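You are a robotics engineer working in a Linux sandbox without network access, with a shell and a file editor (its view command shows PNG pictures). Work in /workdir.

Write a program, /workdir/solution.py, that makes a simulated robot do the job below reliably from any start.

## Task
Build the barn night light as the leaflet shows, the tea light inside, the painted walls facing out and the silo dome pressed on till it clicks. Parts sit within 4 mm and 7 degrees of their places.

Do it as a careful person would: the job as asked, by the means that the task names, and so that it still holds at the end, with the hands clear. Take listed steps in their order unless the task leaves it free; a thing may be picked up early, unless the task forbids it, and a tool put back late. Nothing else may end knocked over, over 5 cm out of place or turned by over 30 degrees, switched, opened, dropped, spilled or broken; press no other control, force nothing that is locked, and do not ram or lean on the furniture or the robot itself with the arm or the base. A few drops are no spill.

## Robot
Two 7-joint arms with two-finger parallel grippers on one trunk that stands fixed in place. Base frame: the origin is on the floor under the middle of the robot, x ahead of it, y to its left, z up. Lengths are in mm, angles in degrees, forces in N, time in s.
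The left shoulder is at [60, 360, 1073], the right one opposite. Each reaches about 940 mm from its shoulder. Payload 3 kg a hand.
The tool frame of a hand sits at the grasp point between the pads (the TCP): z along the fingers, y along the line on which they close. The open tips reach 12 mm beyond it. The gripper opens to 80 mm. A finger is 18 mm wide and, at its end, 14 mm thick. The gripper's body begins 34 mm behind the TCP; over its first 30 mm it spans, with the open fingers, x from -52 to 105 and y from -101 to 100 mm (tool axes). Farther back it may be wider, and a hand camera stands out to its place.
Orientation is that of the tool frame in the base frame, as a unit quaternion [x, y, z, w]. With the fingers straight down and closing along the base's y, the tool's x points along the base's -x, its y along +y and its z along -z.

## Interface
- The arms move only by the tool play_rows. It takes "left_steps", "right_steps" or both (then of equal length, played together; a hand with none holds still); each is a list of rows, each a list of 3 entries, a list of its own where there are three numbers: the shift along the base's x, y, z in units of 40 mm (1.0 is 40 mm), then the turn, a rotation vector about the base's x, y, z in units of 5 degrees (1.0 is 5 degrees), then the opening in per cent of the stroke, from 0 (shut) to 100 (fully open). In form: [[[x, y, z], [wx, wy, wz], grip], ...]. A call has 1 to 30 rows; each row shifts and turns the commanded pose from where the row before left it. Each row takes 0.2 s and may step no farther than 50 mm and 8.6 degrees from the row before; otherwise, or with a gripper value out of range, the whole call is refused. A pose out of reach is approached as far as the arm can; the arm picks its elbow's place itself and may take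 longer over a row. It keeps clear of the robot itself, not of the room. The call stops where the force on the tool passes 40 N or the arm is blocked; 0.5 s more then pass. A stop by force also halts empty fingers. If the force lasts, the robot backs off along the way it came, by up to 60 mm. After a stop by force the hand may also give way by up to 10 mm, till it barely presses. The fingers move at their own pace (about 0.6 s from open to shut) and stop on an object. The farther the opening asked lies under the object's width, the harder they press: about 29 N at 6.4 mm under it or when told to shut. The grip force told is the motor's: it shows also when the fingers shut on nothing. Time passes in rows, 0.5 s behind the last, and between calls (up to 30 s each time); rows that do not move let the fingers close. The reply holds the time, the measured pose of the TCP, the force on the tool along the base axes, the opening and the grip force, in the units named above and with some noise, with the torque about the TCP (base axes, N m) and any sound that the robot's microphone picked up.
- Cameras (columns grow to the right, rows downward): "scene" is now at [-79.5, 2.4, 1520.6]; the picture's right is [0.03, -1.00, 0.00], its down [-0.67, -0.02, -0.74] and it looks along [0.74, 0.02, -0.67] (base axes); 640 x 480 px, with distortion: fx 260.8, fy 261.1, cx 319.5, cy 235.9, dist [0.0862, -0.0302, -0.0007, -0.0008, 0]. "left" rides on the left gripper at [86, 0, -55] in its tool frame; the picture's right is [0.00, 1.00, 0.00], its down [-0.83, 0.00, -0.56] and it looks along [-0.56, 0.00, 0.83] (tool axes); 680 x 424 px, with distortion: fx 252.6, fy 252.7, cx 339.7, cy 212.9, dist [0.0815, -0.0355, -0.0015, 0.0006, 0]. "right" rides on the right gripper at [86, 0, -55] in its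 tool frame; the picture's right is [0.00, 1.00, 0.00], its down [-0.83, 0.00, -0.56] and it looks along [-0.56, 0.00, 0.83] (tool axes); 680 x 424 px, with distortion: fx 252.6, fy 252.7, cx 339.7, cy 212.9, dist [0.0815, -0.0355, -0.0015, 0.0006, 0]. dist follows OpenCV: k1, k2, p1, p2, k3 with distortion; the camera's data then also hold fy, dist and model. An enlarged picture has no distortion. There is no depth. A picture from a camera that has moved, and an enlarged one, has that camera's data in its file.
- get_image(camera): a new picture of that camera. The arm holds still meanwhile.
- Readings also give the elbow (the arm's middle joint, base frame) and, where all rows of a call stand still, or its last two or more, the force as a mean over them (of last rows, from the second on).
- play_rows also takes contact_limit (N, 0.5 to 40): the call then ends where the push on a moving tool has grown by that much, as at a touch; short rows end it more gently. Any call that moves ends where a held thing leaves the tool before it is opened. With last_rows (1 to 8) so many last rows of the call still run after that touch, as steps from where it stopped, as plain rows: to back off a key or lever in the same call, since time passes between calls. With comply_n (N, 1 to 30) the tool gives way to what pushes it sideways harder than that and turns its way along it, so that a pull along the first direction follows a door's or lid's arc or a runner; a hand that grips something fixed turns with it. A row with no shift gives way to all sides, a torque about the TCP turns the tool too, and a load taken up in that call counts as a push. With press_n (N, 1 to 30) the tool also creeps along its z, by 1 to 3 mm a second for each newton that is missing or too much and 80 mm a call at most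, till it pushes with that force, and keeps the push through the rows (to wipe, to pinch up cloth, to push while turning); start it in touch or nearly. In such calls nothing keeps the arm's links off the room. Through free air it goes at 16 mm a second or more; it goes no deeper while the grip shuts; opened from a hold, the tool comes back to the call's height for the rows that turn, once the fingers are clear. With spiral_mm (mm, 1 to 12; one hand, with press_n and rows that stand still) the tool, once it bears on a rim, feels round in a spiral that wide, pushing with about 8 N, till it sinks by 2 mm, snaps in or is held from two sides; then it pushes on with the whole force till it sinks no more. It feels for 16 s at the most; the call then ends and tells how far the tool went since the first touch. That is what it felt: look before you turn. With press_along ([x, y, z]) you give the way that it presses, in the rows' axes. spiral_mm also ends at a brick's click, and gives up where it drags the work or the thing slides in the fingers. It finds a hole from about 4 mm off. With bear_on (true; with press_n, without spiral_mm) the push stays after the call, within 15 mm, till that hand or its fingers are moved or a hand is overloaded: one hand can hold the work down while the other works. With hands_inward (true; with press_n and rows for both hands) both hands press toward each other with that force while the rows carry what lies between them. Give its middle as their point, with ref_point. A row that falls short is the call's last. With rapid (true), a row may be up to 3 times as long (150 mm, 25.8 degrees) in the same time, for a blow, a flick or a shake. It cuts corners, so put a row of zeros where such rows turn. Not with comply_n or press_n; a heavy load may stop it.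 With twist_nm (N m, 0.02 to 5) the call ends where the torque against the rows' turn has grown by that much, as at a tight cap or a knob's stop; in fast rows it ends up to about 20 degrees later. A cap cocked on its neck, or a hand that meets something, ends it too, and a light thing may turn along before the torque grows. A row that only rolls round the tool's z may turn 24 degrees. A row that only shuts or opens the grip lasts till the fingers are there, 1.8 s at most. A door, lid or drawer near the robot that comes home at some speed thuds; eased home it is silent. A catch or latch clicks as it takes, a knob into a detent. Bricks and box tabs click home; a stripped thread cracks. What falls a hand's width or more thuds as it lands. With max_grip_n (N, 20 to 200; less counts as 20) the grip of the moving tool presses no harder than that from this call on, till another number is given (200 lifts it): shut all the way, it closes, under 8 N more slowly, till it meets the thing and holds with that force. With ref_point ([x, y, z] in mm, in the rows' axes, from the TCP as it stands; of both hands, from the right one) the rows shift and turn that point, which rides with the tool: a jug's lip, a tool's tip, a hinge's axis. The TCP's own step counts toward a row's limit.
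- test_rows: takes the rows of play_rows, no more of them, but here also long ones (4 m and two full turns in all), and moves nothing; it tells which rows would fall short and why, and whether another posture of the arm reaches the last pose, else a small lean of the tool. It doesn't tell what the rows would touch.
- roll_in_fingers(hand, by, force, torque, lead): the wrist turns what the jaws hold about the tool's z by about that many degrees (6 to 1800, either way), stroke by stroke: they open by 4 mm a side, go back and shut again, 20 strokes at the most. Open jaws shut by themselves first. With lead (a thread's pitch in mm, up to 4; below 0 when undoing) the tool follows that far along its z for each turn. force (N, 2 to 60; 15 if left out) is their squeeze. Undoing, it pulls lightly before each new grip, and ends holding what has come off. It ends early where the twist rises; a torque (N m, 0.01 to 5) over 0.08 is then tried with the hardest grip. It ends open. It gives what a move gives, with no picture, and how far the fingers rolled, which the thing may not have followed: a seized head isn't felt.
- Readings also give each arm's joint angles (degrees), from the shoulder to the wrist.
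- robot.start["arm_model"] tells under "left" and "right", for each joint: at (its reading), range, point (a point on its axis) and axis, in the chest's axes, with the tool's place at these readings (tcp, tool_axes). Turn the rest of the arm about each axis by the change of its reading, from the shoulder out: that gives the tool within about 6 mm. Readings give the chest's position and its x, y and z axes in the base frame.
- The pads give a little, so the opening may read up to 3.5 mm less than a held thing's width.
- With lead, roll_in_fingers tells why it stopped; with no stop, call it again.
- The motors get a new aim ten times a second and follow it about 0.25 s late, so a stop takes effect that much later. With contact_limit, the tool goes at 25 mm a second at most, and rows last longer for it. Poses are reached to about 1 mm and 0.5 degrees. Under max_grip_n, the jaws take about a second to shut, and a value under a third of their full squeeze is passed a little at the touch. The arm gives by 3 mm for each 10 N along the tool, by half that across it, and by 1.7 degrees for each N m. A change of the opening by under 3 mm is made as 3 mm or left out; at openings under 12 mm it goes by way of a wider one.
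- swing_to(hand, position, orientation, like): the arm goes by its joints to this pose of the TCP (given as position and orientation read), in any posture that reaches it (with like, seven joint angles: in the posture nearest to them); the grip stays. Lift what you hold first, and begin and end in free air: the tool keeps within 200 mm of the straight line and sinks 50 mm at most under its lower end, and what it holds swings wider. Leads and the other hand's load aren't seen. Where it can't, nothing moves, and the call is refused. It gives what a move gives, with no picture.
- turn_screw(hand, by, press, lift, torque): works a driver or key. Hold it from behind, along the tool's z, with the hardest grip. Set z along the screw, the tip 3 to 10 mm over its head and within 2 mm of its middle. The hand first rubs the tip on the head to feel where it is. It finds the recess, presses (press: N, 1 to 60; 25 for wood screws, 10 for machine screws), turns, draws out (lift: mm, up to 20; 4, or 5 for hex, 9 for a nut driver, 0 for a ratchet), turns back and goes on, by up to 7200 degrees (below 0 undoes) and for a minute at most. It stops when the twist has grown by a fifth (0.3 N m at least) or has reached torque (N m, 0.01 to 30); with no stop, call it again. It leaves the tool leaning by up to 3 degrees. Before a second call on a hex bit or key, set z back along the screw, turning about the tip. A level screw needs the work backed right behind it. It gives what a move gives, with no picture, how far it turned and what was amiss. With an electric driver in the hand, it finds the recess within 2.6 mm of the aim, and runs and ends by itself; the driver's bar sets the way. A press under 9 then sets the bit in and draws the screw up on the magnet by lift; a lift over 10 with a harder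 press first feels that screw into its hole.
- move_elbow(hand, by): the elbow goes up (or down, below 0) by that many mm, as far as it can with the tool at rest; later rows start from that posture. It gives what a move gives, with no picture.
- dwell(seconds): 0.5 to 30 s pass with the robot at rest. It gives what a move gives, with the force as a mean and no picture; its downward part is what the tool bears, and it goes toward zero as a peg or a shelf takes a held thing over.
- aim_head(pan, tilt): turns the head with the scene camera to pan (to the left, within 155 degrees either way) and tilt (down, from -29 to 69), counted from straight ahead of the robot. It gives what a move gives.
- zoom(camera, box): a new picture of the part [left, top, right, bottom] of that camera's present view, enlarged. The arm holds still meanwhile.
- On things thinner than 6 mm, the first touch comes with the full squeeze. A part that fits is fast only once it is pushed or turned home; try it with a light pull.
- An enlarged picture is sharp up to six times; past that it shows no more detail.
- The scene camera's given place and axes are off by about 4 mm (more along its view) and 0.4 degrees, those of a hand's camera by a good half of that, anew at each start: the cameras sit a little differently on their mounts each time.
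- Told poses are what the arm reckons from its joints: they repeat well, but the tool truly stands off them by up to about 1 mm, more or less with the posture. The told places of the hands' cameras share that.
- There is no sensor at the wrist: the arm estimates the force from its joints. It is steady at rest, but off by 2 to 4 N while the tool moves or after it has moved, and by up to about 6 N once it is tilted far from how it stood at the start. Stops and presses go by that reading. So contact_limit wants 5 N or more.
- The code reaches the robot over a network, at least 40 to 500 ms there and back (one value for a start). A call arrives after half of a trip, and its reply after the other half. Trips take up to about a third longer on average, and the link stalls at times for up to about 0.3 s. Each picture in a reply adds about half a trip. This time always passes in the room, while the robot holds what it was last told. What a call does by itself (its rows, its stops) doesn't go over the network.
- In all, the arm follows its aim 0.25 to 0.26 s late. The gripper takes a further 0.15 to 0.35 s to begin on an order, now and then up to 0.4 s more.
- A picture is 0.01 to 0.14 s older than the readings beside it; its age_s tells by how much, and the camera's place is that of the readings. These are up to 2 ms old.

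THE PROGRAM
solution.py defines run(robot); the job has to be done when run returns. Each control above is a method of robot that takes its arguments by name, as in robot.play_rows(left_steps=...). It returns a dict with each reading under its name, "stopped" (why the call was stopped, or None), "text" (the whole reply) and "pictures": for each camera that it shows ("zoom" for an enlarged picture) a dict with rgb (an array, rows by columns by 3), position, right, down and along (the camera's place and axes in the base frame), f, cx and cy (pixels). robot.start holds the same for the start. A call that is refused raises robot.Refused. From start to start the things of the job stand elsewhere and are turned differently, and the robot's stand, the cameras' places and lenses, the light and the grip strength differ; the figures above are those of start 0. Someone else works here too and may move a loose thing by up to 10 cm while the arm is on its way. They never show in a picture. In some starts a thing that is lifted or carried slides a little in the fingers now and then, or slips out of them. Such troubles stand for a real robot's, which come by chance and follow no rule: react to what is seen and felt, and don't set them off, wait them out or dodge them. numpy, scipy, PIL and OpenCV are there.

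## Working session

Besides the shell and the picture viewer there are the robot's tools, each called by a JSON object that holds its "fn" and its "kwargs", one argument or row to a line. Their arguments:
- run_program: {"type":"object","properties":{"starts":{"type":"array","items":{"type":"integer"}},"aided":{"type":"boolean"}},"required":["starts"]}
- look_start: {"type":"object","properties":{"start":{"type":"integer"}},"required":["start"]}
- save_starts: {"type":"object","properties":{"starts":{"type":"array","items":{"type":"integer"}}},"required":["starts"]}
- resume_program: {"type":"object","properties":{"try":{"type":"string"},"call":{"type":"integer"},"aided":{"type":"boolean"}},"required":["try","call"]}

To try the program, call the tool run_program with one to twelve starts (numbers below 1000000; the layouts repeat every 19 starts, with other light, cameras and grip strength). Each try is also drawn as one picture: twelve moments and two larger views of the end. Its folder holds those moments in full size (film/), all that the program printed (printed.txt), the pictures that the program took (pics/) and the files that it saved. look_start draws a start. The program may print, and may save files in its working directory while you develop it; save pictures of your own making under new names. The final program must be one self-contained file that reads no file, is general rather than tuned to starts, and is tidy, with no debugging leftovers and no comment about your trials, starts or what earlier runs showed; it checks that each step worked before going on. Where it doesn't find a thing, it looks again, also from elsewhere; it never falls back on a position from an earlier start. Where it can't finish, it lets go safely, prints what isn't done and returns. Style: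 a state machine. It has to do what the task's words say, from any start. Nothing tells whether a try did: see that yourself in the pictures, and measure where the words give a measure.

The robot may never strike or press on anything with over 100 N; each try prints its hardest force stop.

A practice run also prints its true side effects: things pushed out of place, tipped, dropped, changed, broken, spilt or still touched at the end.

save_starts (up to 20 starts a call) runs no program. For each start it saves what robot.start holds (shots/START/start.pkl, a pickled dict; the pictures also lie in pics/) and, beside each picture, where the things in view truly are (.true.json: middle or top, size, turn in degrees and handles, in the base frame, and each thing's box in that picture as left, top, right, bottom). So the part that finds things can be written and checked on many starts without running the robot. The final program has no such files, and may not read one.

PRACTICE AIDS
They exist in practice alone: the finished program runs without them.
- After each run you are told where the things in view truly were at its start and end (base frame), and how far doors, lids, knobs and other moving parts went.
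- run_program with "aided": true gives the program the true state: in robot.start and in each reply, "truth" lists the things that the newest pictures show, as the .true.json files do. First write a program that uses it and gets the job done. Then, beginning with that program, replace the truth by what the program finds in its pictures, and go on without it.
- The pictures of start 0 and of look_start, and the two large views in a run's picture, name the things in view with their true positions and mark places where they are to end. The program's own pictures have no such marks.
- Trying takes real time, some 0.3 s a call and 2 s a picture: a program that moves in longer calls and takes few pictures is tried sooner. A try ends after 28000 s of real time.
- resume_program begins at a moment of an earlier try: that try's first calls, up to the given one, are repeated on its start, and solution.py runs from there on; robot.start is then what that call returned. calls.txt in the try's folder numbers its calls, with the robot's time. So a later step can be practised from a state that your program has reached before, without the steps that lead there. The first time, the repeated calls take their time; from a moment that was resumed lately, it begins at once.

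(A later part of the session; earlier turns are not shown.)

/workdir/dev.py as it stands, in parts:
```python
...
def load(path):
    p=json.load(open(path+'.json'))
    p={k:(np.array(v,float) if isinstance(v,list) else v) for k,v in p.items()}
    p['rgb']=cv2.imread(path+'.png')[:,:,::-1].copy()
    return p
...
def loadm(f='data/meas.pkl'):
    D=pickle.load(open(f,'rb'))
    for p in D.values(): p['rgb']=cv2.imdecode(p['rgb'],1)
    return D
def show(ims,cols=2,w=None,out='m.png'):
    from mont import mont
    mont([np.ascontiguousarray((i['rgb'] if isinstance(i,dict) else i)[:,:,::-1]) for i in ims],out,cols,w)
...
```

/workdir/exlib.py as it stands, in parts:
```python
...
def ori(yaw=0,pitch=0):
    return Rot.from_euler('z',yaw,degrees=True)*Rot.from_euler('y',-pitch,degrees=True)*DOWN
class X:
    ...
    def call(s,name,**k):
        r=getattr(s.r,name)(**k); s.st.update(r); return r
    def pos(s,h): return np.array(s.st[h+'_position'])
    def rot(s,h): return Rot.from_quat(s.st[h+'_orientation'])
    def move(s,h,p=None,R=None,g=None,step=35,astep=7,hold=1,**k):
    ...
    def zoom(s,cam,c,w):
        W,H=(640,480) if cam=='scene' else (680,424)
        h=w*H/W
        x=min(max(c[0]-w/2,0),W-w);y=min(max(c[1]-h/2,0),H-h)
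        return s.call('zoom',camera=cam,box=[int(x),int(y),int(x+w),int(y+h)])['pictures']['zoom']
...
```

```bash
cd /workdir && cat ba.py && cat lay.py && ls runs runs/* | head -80 && ls shots/0 shots/0/pics && cat shots/0/pics/*scene.true.json | head -60
```

```text
from dev import *
from scipy.spatial.transform import Rotation as Rot
from scipy.optimize import least_squares
from scipy.ndimage import gaussian_filter1d
np.set_printoptions(suppress=True,precision=2,linewidth=160)
def corr(p,c):
    R=Rot.from_quat(p['st'][p['hand']+'_orientation']).as_matrix()
    dR=R@Rot.from_rotvec(np.radians(c[3:6])).as_matrix()@R.T
    q=dict(p);q['position']=p['position']+R@c[:3]
    for k in('right','down','along'):q[k]=dR@p[k]
    if len(c)>6:q['f']=p['f']*(1+c[6]/100)
    return q
def search(p,P,Q,rad):
    a=proj(p,P);t=proj(p,Q)-a;t/=np.linalg.norm(t,axis=1)[:,None];n=np.c_[-t[:,1],t[:,0]]
    s=np.arange(-rad-3,rad+3.01,.5)
    m=(a[:,None]+s[None,:,None]*n[:,None]).astype('f')
    im=p['rgb'].astype('f')
    v=sum(cv2.remap(im,m[...,0]+np.float32(k)*t[:,:1].astype('f'),m[...,1]+np.float32(k)*t[:,1:].astype('f'),cv2.INTER_LINEAR) for k in(-1,0,1))/3
    g=np.linalg.norm(gaussian_filter1d(v,1.5,axis=1,order=1),axis=2)
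    i=g[:,6:-6].argmax(1)+6;r=np.arange(len(P))
    d=s[i]+.5*.5*(g[r,i-1]-g[r,i+1])/np.minimum(g[r,i-1]-2*g[r,i]+g[r,i+1],-1e-6)
    ok=(g[r,i]>3)&(i>6)&(i<len(s)-7)&(a[:,0]>rad+4)&(a[:,0]<676-rad)&(a[:,1]>rad+4)&(a[:,1]<420-rad)
    return a+d[:,None]*n,n,ok
if __name__=='__main__':
    D=loadm()
    S=np.array([[-35,66,60.4,8.4],[-35,-22,60.4,8.4],[-79,22,8.4,48.4],[9,22,8.4,48.4],[-128,58,18.4,8.4],[134,58,18.4,8.4],[-125,-12,12.4,8.4],[128,-14,12.4,8.4],[-115,-66,38.4,8.4],[75,-66,38.4,8.4]])
    def pts(x):
        P=[];Q=[]
        for k,(u,v,w,h) in enumerate(list(x[21:61].reshape(-1,4))+[[0,0,320,176]]):
            c=np.array([[-w,-h],[w,-h],[w,h],[-w,h],[-w,-h]])/2+[u,v]
            for j in range(4):
                t=np.linspace(.25,.75,5)[:,None] if k<10 else np.linspace(.03,.97,25)[:,None]
                P.append(c[j]+t*(c[j+1]-c[j]));Q.append(c[j]+(t+.01)*(c[j+1]-c[j]))
        t=np.linspace(0,6.2,30)
        P.append(x[18:20]+x[20]*np.c_[np.cos(t),np.sin(t)]);Q.append(x[18:20]+x[20]*np.c_[np.cos(t+.01),np.sin(t+.01)])
        R=Rot.from_euler('z',x[3],degrees=True).as_matrix()[:,:2]
        return np.vstack(P)@R.T+x[:3],np.vstack(Q)@R.T+x[:3]
    x=np.r_[803,5,763,-100.7,np.zeros(14),-35,22,18.4,S.ravel()]
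    K=[f'board{h}{i}' for h in 'LR' for i in range(4)]
    cam=lambda k,x:corr(D[k],x[4:11] if 'L' in k else x[11:18])
    x0=x.copy()
    for it,rad in enumerate((7,6,4,3,2,2)):
        P,Q=pts(x);O=[search(cam(k,x),P,Q,rad) for k in K]
        def res(x,sep=False):
            P,_=pts(x);r=[((proj(cam(k,x),P)-m)*n).sum(1)[ok] for k,(m,n,ok) in zip(K,O)]
            return r if sep else np.concatenate(r+[(x[18:]-x0[18:])*(30 if it<3 else .01),x[[10,17]]*FW])
        FW=float(__import__('sys').argv[1])
        x=least_squares(res,x,loss='soft_l1' if it<3 else 'cauchy',f_scale=.5).x
    print([round(float(np.median(abs(r))),2) for r in res(x,True)])
    print(x[:4],x[4:11],x[11:18],x[18:21]);print(x[21:].reshape(-1,4))
    np.save('data/cal0.npy',x)
from dev import *
L=[]
for i in range(19):
    p=pickle.load(open(f'shots/{i}/start.pkl','rb'))['pictures']['scene']
    ys=np.arange(-400,400,20.);xs=np.arange(400,700,2.)
    P=np.stack(np.broadcast_arrays(xs[:,None],ys[None,:],740.),-1)-p['position']
    z=P@p['along'];a=P@p['right']/z;b=P@p['down']/z;r=a*a+b*b;k=1+p['dist'][0]*r+p['dist'][1]*r*r
    im=cv2.remap(p['rgb'],(p['cx']+p['f']*a*k).astype('f'),(p['cy']+p['fy']*b*k).astype('f'),cv2.INTER_CUBIC).astype(float)
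    bl=im[...,2]-im[...,0];e=xs[(bl>0.7*np.percentile(bl,85)).argmax(0)]
    ok=np.ones(len(e),bool)
    for _ in range(4): c=np.polyfit(ys[ok],e[ok],1);ok=abs(np.polyval(c,ys)-e)<max(4,np.percentile(abs(np.polyval(c,ys)-e),70))
    T={}
    for cc in ['scene','left','right']:
        for t in json.load(open(f'shots/{i}/pics/000_{cc}.true.json'))['things']: T.setdefault(t['name'],t)
    B=T['barn base board'];H=T['heart finial'];a=np.radians(H['yaw']+90)
    L.append(dict(edge=c,board=np.r_[B['centre'][:2],B['yaw']+90],rack=np.r_[np.array(H['centre'][:2])+102*np.array([np.cos(a),np.sin(a)]),H['yaw']+90]))
pickle.dump(L,open('data/lay.pkl','wb'))
def pt(B,u,v):
    a=np.radians(B[...,2]);return np.stack([B[...,0]+v*np.cos(a)+u*np.sin(a),B[...,1]+v*np.sin(a)-u*np.cos(a)],-1)
def sd(B,P,w,h):
    a=np.radians(B[...,2]);d=P-B[...,:2];v=d[...,0]*np.cos(a)+d[...,1]*np.sin(a);u=d[...,0]*np.sin(a)-d[...,1]*np.cos(a)
    return np.maximum(abs(u)-w,abs(v)-h)
G=np.stack(np.meshgrid(np.arange(560,760,4.),np.arange(-150,220,4.),np.arange(-70,20,2.)),-1).reshape(-1,3)
S=np.array([60,360]);SR=np.array([60,-360])
for i,l in enumerate(L):
  s=f"{i} edge {l['edge'][1]:.0f} {np.degrees(l['edge'][0]):.0f} B {l['board']} K {l['rack'].round()}"
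  for sh in (0,35):
    K=l['rack']+[0,sh,0]
    reach=np.max([np.linalg.norm(pt(G,*q)-S,axis=-1) for q in [(145,58),(172,-14),(-35,66),(-150,58)]],0)
    gap=np.min([sd(K,pt(G,160*a,88*b),125,130) for a in(-1,1) for b in(-1,1)]+[sd(G,pt(K,125*a,130*b),160,88) for a in(-1,1) for b in(-1,1)],0)
    ins=np.min([(lambda q:q[:,0]-np.polyval(l['edge'],q[:,1]))(pt(G,160*a,-88)) for a in(-1,1)],0)
    sc=np.where((reach<785)&(gap>12),ins,-1e3);j=sc.argmax()
    s+=f" | {G[j]} in {ins[j]:.0f}"
  print(s)
runs:
002_start0
004_start0
005_start0
006_start0
007_start0
008_start0
009_start4
009_start5
010_start5
011_start8
012_start4
012_start8

runs/002_start0:
calls.txt
film.png
pics
printed.txt
solution.py

runs/004_start0:
calls.txt
film.png
printed.txt
solution.py

runs/005_start0:
calls.txt
film.png
printed.txt
solution.py

runs/006_start0:
calls.txt
film.png
printed.txt
solution.py

runs/007_start0:
calls.txt
film.png
printed.txt
solution.py

runs/008_start0:
calls.txt
film
film.png
meas.pkl
pics
printed.txt
solution.py

runs/009_start4:
calls.txt
film
film.png
pics
printed.txt
solution.py

runs/009_start5:
calls.txt
film
film.png
pics
printed.txt
solution.py

runs/010_start5:
calls.txt
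film
film.png
pics
printed.txt
solution.py

runs/011_start8:
calls.txt
shots/0:
pics
start.pkl

shots/0/pics:
000_left.json
000_left.png
000_left.true.json
000_right.json
000_right.png
000_right.true.json
000_scene.json
000_scene.png
000_scene.true.json
{"time_s": 0.0, "things": [{"name": "barn base board", "centre": [803.0, 5.0, 801.0], "size": [320.0, 176.0, 122.0], "yaw": -101.0, "tilt": 0, "foot_top_z": [740.0, 861.0], "box": [283, 209, 361, 252]}, {"name": "barn gable", "centre": [842.0, 392.0, 802.0], "size": [96.0, 8.0, 107.0], "yaw": -98.0, "tilt": 0, "foot_top_z": [749.0, 856.0], "box": [226, 205, 249, 225]}, {"name": "barn gable", "centre": [824.0, 265.0, 802.0], "size": [96.0, 8.0, 107.0], "yaw": -98.0, "tilt": 0, "foot_top_z": [749.0, 856.0], "box": [253, 209, 277, 228]}, {"name": "barn side wall", "centre": [772.0, 401.0, 780.0], "size": [79.0, 8.0, 63.0], "yaw": -98.0, "tilt": 0, "foot_top_z": [749.0, 812.0], "box": [221, 223, 241, 235]}, {"name": "barn side wall", "centre": [755.0, 275.0, 780.0], "size": [79.0, 8.0, 63.0], "yaw": -98.0, "tilt": 0, "foot_top_z": [749.0, 812.0], "box": [250, 225, 270, 238]}, {"name": "plywood pine", "centre": [708.0, 447.0, 791.0], "size": [40.0, 8.0, 84.0], "yaw": -98.0, "tilt": 0, "foot_top_z": [749.0, 833.0], "box": [211, 229, 222, 245]}, {"name": "plywood pine", "centre": [681.0, 248.0, 791.0], "size": [40.0, 8.0, 84.0], "yaw": -98.0, "tilt": 0, "foot_top_z": [749.0, 833.0], "box": [259, 235, 269, 250]}, {"name": "plywood sunflower", "centre": [699.0, 379.0, 782.0], "size": [31.0, 8.0, 66.0], "yaw": -98.0, "tilt": 0, "foot_top_z": [749.0, 815.0], "box": [227, 235, 235, 246]}, {"name": "plywood sunflower", "centre": [690.0, 316.0, 782.0], "size": [31.0, 8.0, 66.0], "yaw": -98.0, "tilt": 0, "foot_top_z": [749.0, 815.0], "box":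 [242, 237, 250, 248]}, {"name": "picket fence", "centre": [641.0, 437.0, 772.0], "size": [56.0, 8.0, 46.0], "yaw": -98.0, "tilt": 0, "foot_top_z": [749.0, 795.0], "box": [205, 248, 222, 257]}, {"name": "picket fence", "centre": [619.0, 275.0, 772.0], "size": [56.0, 8.0, 46.0], "yaw": -98.0, "tilt": 0, "foot_top_z": [749.0, 795.0], "box": [246, 252, 261, 261]}, {"name": "battery tea light", "centre": [650.0, 13.0, 757.0], "size": [36.0, 36.0, 35.0], "yaw": -92.0, "tilt": 0, "foot_top_z": [740.0, 775.0], "box": [316, 252, 325, 261]}, {"name": "barn roof", "centre": [928.0, -264.0, 777.0], "size": [116.0, 108.0, 74.0], "yaw": -87.0, "tilt": 0, "foot_top_z": [740.0, 814.0], "box": [366, 203, 394, 225]}, {"name": "cupola", "centre": [629.0, 112.0, 754.0], "size": [34.0, 34.0, 28.0], "yaw": -85.0, "tilt": 0, "foot_top_z": [740.0, 768.0], "box": [292, 253, 300, 265]}, {"name": "heart finial", "centre": [630.0, 356.0, 768.0], "size": [26.0, 8.0, 39.0], "yaw": -98.0, "tilt": 0, "foot_top_z": [749.0, 788.0], "box": [230, 251, 236, 258]}, {"name": "silo ring", "centre": [646.0, -196.0, 755.0], "size": [46.0, 46.0, 30.0], "yaw": -85.0, "tilt": 0, "foot_top_z": [740.0, 770.0], "box": [366, 251, 379, 264]}]}
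```

View /workdir/start0/pics/000_scene.png

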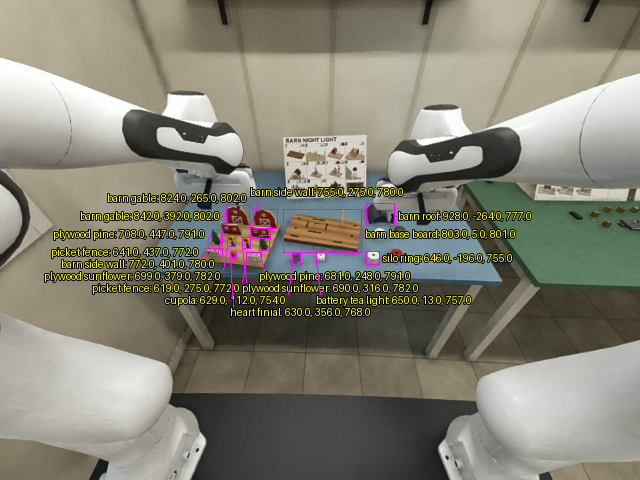

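```bash
cd /workdir && ls runs/002_start0/pics runs/012_start8/pics data && python -c "
from dev import *
D=loadm();print(list(D))
show([D[k] for k in ['boardL0','boardL2','roof0','roof1','dome0','tea0','cup0','rack0']],2)
"; cat mont.py
```

```text
data:
cal0.npy
lay.pkl
meas.pkl

runs/002_start0/pics:
001_zoom.png

runs/012_start8/pics:
000_left.json
000_left.png
000_right.json
000_right.png
000_scene.json
000_scene.png
['boardR0', 'boardR1', 'boardR2', 'boardR3', 'roof0', 'roof1', 'roof2', 'dome0', 'tea0', 'cup0', 'cup1', 'rack0', 'rack1', 'boardL0', 'boardL1', 'boardL2', 'boardL3', 'hand0_80a', 'hand0_80b', 'hand90_80a', 'hand90_80b', 'hand90_8a', 'hand90_8b', 'hand-90_8a', 'hand-90_8b', 'self8', 'gable_self', 'gable_a', 'gable_b', 'pine_self', 'pine_a', 'pine_b', 'sun_self', 'sun_a', 'sun_b', 'heart_self', 'heart_a', 'heart_b', 'fence_self', 'fence_a', 'fence_b', 'cupola_self', 'cupola_a', 'cupola_b', 'cupola_u', 'cupola_v', 'ring_self', 'ring_a', 'ring_b', 'ring_u', 'ring_v', 'roof_self', 'roof_a', 'roof_b', 'roof_u', 'roof_v']
import sys,cv2,numpy as np
def mont(files,out,cols=2,w=None):
    ims=[cv2.imread(f) if isinstance(f,str) else f for f in files]
    if w: ims=[cv2.resize(i,(w,int(i.shape[0]*w/i.shape[1])),interpolation=cv2.INTER_AREA) for i in ims]
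    H=max(i.shape[0] for i in ims);W=max(i.shape[1] for i in ims)
    rows=(len(ims)+cols-1)//cols
    m=np.zeros((rows*H,cols*W,3),np.uint8)
    for k,i in enumerate(ims):
        m[k//cols*H:k//cols*H+i.shape[0],k%cols*W:k%cols*W+i.shape[1]]=i
    cv2.imwrite(out,m)
if __name__=='__main__':
    mont(sys.argv[3:],'m.png',int(sys.argv[1]),int(sys.argv[2]) or None)
```

View /workdir/m.png

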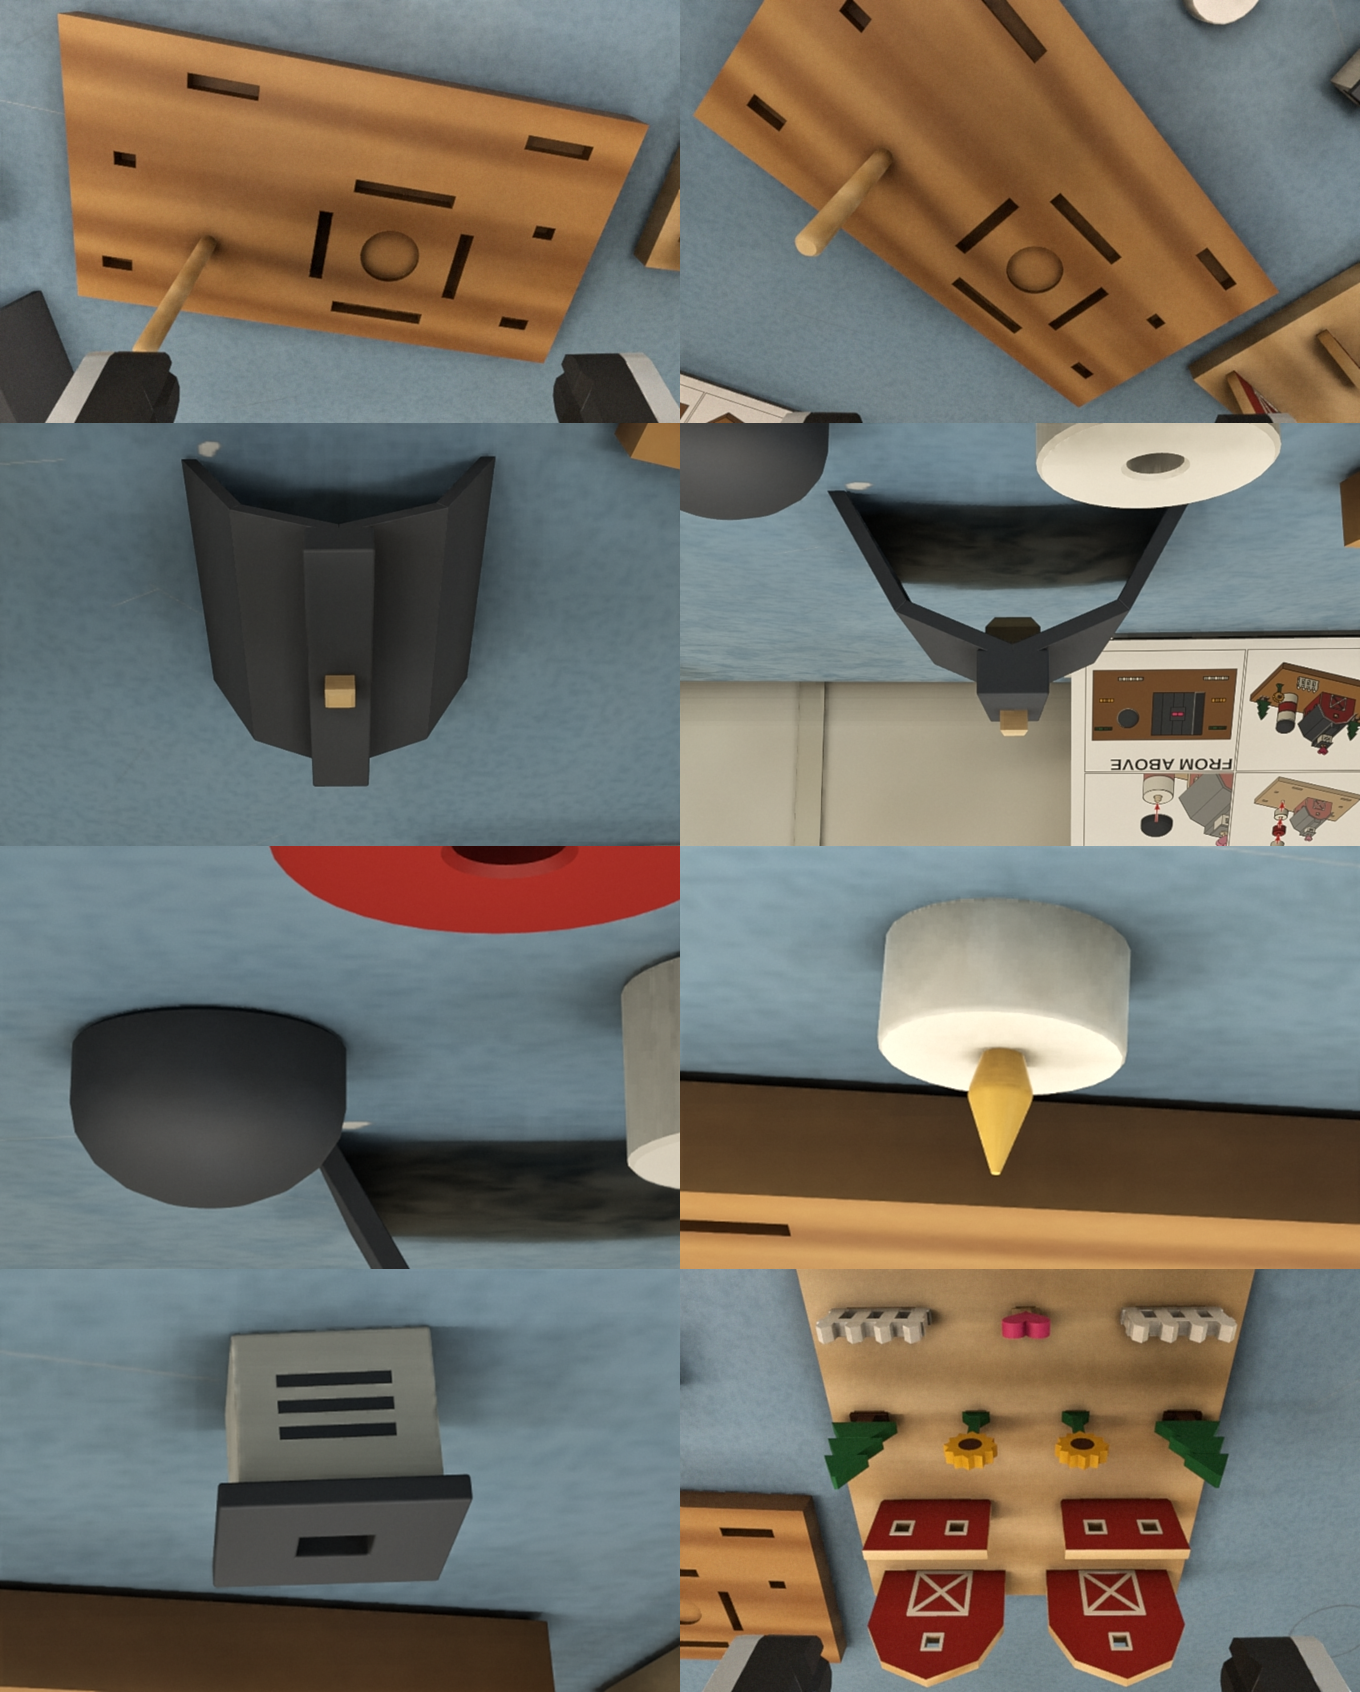

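```bash
cd /workdir && python -c "
from dev import *
D=loadm()
show([D[k] for k in ['gable_self','pine_self','sun_self','heart_self','fence_self','cupola_self','ring_self','roof_self','gable_a','fence_a']],2,600)
"; ls pics; python -c "
import cv2;print(cv2.imread('runs/002_start0/pics/001_zoom.png').shape)"
```

```text
(480, 640, 3)
```

View /workdir/m.png

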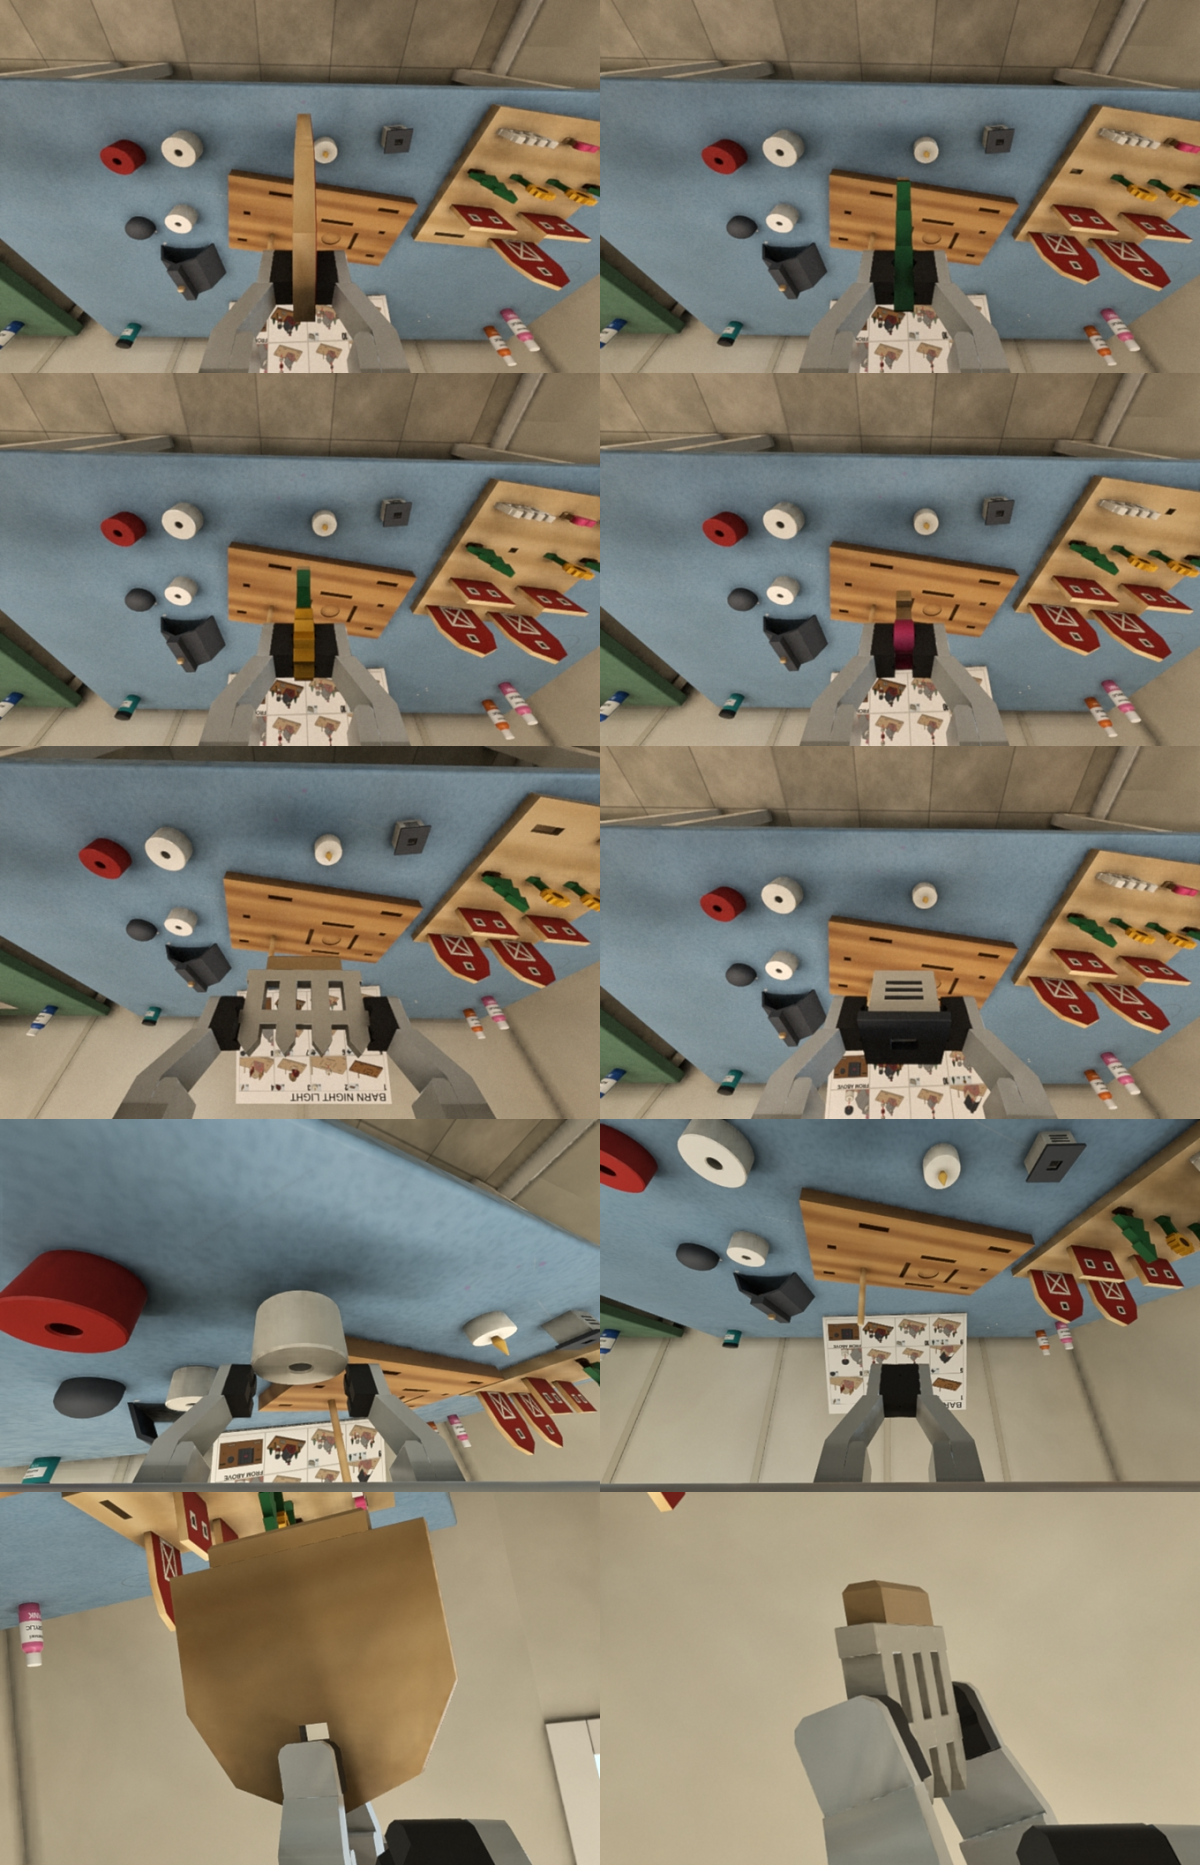

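View /workdir/runs/002_start0/pics/001_zoom.png

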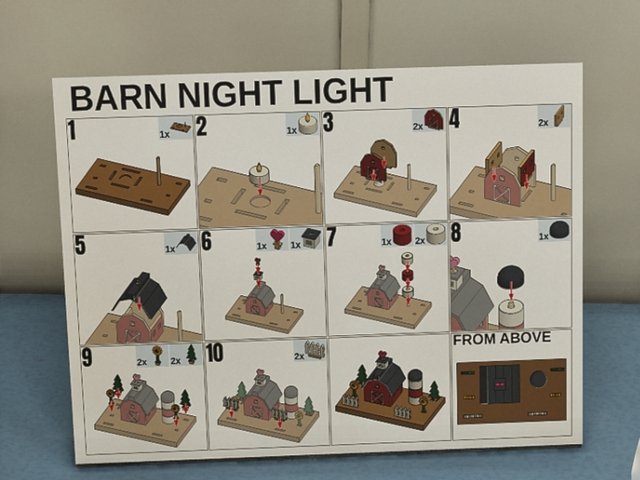

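```bash
cd /workdir && python -c "
import pickle,json,numpy as np
s=pickle.load(open('shots/0/start.pkl','rb'))
print(s['arm_model']['left'])
print([ (j['range']) for j in s['arm_model']['right']['joints']] if 'joints' in s['arm_model']['right'] else s['arm_model']['right'].keys())
for i in range(19):
    T={}
    for cc in ['scene','left','right']:
        for t in json.load(open(f'shots/{i}/pics/000_{cc}.true.json'))['things']: T[(t['name'],tuple(t['centre']))]=t
    print(i,' '.join(f\"{k[0].split()[-1]}({t['centre'][0]:.0f},{t['centre'][1]:.0f},{t['yaw']+90:.0f})\" for k,t in sorted(T.items()) if k[0].split()[-1] in('board','roof','cupola','light','dome','ring')))
"
cat > exp.py <<'E'
import pickle
def lean(yaw,t,toward):
    a=np.radians(toward); ax=np.array([-np.sin(a),np.cos(a),0])
    return Rot.from_rotvec(ax*np.radians(t))*ori(yaw)
def run(robot):
    x=X(robot);D={}
    def keep(k,p,h):
        q=dict(p);q['rgb']=cv2.imencode('.png',p['rgb'])[1];q['hand']=h;q['st']={a:b for a,b in x.st.items() if a not in('pictures','arm_model')};D[k]=q
    def tr(n):
        t=[t for t in x.st['truth'] if t['name']==n]
        return t[0] if t else None
    B=tr('barn base board');H=tr('heart finial')
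    for h,s in(('left',1),('right',-1)):
        x.call('swing_to',hand=h,position=[430,s*520,1050],orientation=[0,1,0,0],like=[-23,-10,0,135,0,55,-23])
    r=x.call('aim_head',pan=3,tilt=42)
    keep('s0',x.zoom('scene',(320,240),300),'scene')
    for i,c in enumerate((245,320,395)): keep(f's{i+1}',x.zoom('scene',(c,238),130),'scene')
    bc=np.array(B['centre'][:2]+[762.]);by=B['yaw']+90
    a=np.radians(by);V=np.array([np.cos(a),np.sin(a),0]);U=np.array([np.sin(a),-np.cos(a),0]);Z=np.array([0,0,1.])
    x.move('left',[H['centre'][0]+60,H['centre'][1],930],ori(0,10));keep('rack',x.zoom('left',(340,212),680),'left')
    x.move('left',[430,520,1050],ori(0))
    h='right'
    x.move(h,[720,-230,930],ori(0,0));keep('loose',x.zoom(h,(340,212),680),h)
    t=[18,22,25][int(B['centre'][0])%3];tt=np.radians(t)
    z=V*np.sin(tt)-Z*np.cos(tt);c=V*np.cos(tt)+Z*np.sin(tt)
    d=8.4*np.sin(tt)*np.cos(tt);w=(17.8+d*np.tan(tt))/np.cos(tt)
    E=bc+75*U+(-70.2+d*np.tan(tt))*V-d*Z
    P=E-w/2*c-12*z
    R=lean(by+90,t,by+180)
    x.move(h,P+Z*170,R,g=w+8);keep('b0',x.zoom(h,(340,212),680),h)
    x.move(h,P+Z*50,R);keep('b1',x.zoom(h,(340,212),680),h)
    x.move(h,P-z*5,R);x.move(h,P-z*2,R)
    x.move(h,P+z*3,R,step=.4,contact_limit=5,hold=0);print('tilt',t,'w',w,'dz',(x.pos(h)-P)@z);x.show(h,'touch')
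    x.move(h,g=0,hold=3);x.show(h,'shut');keep('b2',x.zoom(h,(340,280),300),h)
    print(B['centre'],B['yaw'])
    for dp,dy in(([-25,0,0],0),([25,0,0],0),([0,-25,0],0),([0,0,0],8),([0,25,0],-8)):
        x.move(h,x.pos(h)+dp,Rot.from_euler('z',dy,degrees=True)*x.rot(h),step=6,astep=1.5);x.show(h,str(dp)+str(dy));b=tr('barn base board');print(b and (b['centre'],b['yaw'],b['tilt']))
    x.move(h,g=w+8,hold=2);x.move(h,x.pos(h)-z*60)
    pickle.dump(D,open('d.pkl','wb'))
E
cat exlib.py exp.py > solution.py
```

```text
{'at': [4.01, -10.87, 3.67, 129.56, 0.79, 61.3, 7.24], 'range': [[-164.0, 164.0], [-99.0, 99.0], [-164.0, 164.0], [6.0, 174.0], [-164.0, 164.0], [-33.0, 179.0], [-209.0, 119.0]], 'point': [[60.0, 360.0, 0.0], [60.0, 360.0, 0.0], [0.6, 364.2, 310.3], [80.9, 353.2, 325.9], [454.1, 304.7, 213.7], [454.1, 304.7, 213.7], [541.4, 293.6, 106.7]], 'axis': [[0.0, 0.0, -1.0], [0.07, 0.9975, 0.0], [0.188, -0.0132, -0.9821], [0.1325, 0.9911, 0.0121], [-0.87, 0.1105, 0.4805], [0.1259, 0.992, 0.0], [0.0003, 0.0, 1.0]], 'slides': [False, False, False, False, False, False, False], 'tcp': [541.4, 293.6, 6.7], 'tool_axes': [[-1.0, -0.0001, 0.0003], [-0.0001, 1.0, 0.0], [-0.0003, 0.0, -1.0]]}
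dict_keys(['at', 'range', 'point', 'axis', 'slides', 'tcp', 'tool_axes'])
0 board(803,5,-11) roof(928,-264,3) light(650,13,-2) cupola(629,112,5) ring(646,-196,5)
1 board(776,-32,-14) roof(863,-307,8) light(592,-27,-30) cupola(620,73,-24) ring(617,-265,-7)
2 board(764,-34,1) roof(891,-310,13) light(607,-44,24) cupola(632,152,-30) ring(603,-171,24)
3 board(775,23,-7) roof(845,-256,26) light(624,-102,12) cupola(629,34,9) ring(605,-207,37)
4 board(823,68,24) roof(846,-227,8) light(585,25,1) cupola(610,215,-5) ring(630,-194,10)
5 board(844,82,-16) roof(896,-212,-5) light(621,-29,-28) cupola(634,151,-12) ring(624,-146,-18)
6 board(809,30,8) roof(865,-289,-4) light(645,-113,-5) cupola(650,107,21) ring(602,-190,-33)
7 board(811,-53,-9) roof(822,-310,-11) light(655,-92,26) cupola(687,123,-5) ring(627,-263,-21)
8 board(775,13,0) roof(894,-254,25) light(597,17,-20) cupola(641,139,-10) ring(615,-130,11)
9 board(780,-14,-2) roof(862,-283,-15) light(625,-62,-33) cupola(633,32,-1) ring(621,-217,28)
10 board(811,-72,-24) roof(817,-379,-5) light(593,-116,-8) cupola(610,-59,-27) ring(593,-236,4)
11 board(783,52,12) roof(926,-205,-10) light(611,11,-7) cupola(592,86,0) ring(593,-165,-32)
12 board(788,106,11) roof(886,-157,46) light(625,65,-29) cupola(628,138,5) ring(652,-20,26)
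13 board(766,22,7) roof(838,-240,-17) light(616,-67,-11) cupola(589,122,-26) ring(581,-178,26)
14 board(814,88,12) roof(882,-186,0) light(629,28,18) cupola(611,105,0) ring(668,-111,-9)
15 board(762,26,7) roof(941,-237,-11) light(602,-57,11) cupola(600,148,4) ring(596,-150,-30)
16 board(823,10,-2) roof(868,-262,20) light(674,-5,-6) cupola(609,69,-3) ring(631,-78,21)
17 board(811,93,-8) roof(914,-172,-19) light(628,50,26) cupola(645,114,15) ring(603,-62,2)
18 board(819,17,-4) roof(862,-254,8) light(620,33,-9) cupola(671,117,-24) ring(635,-194,2)
```

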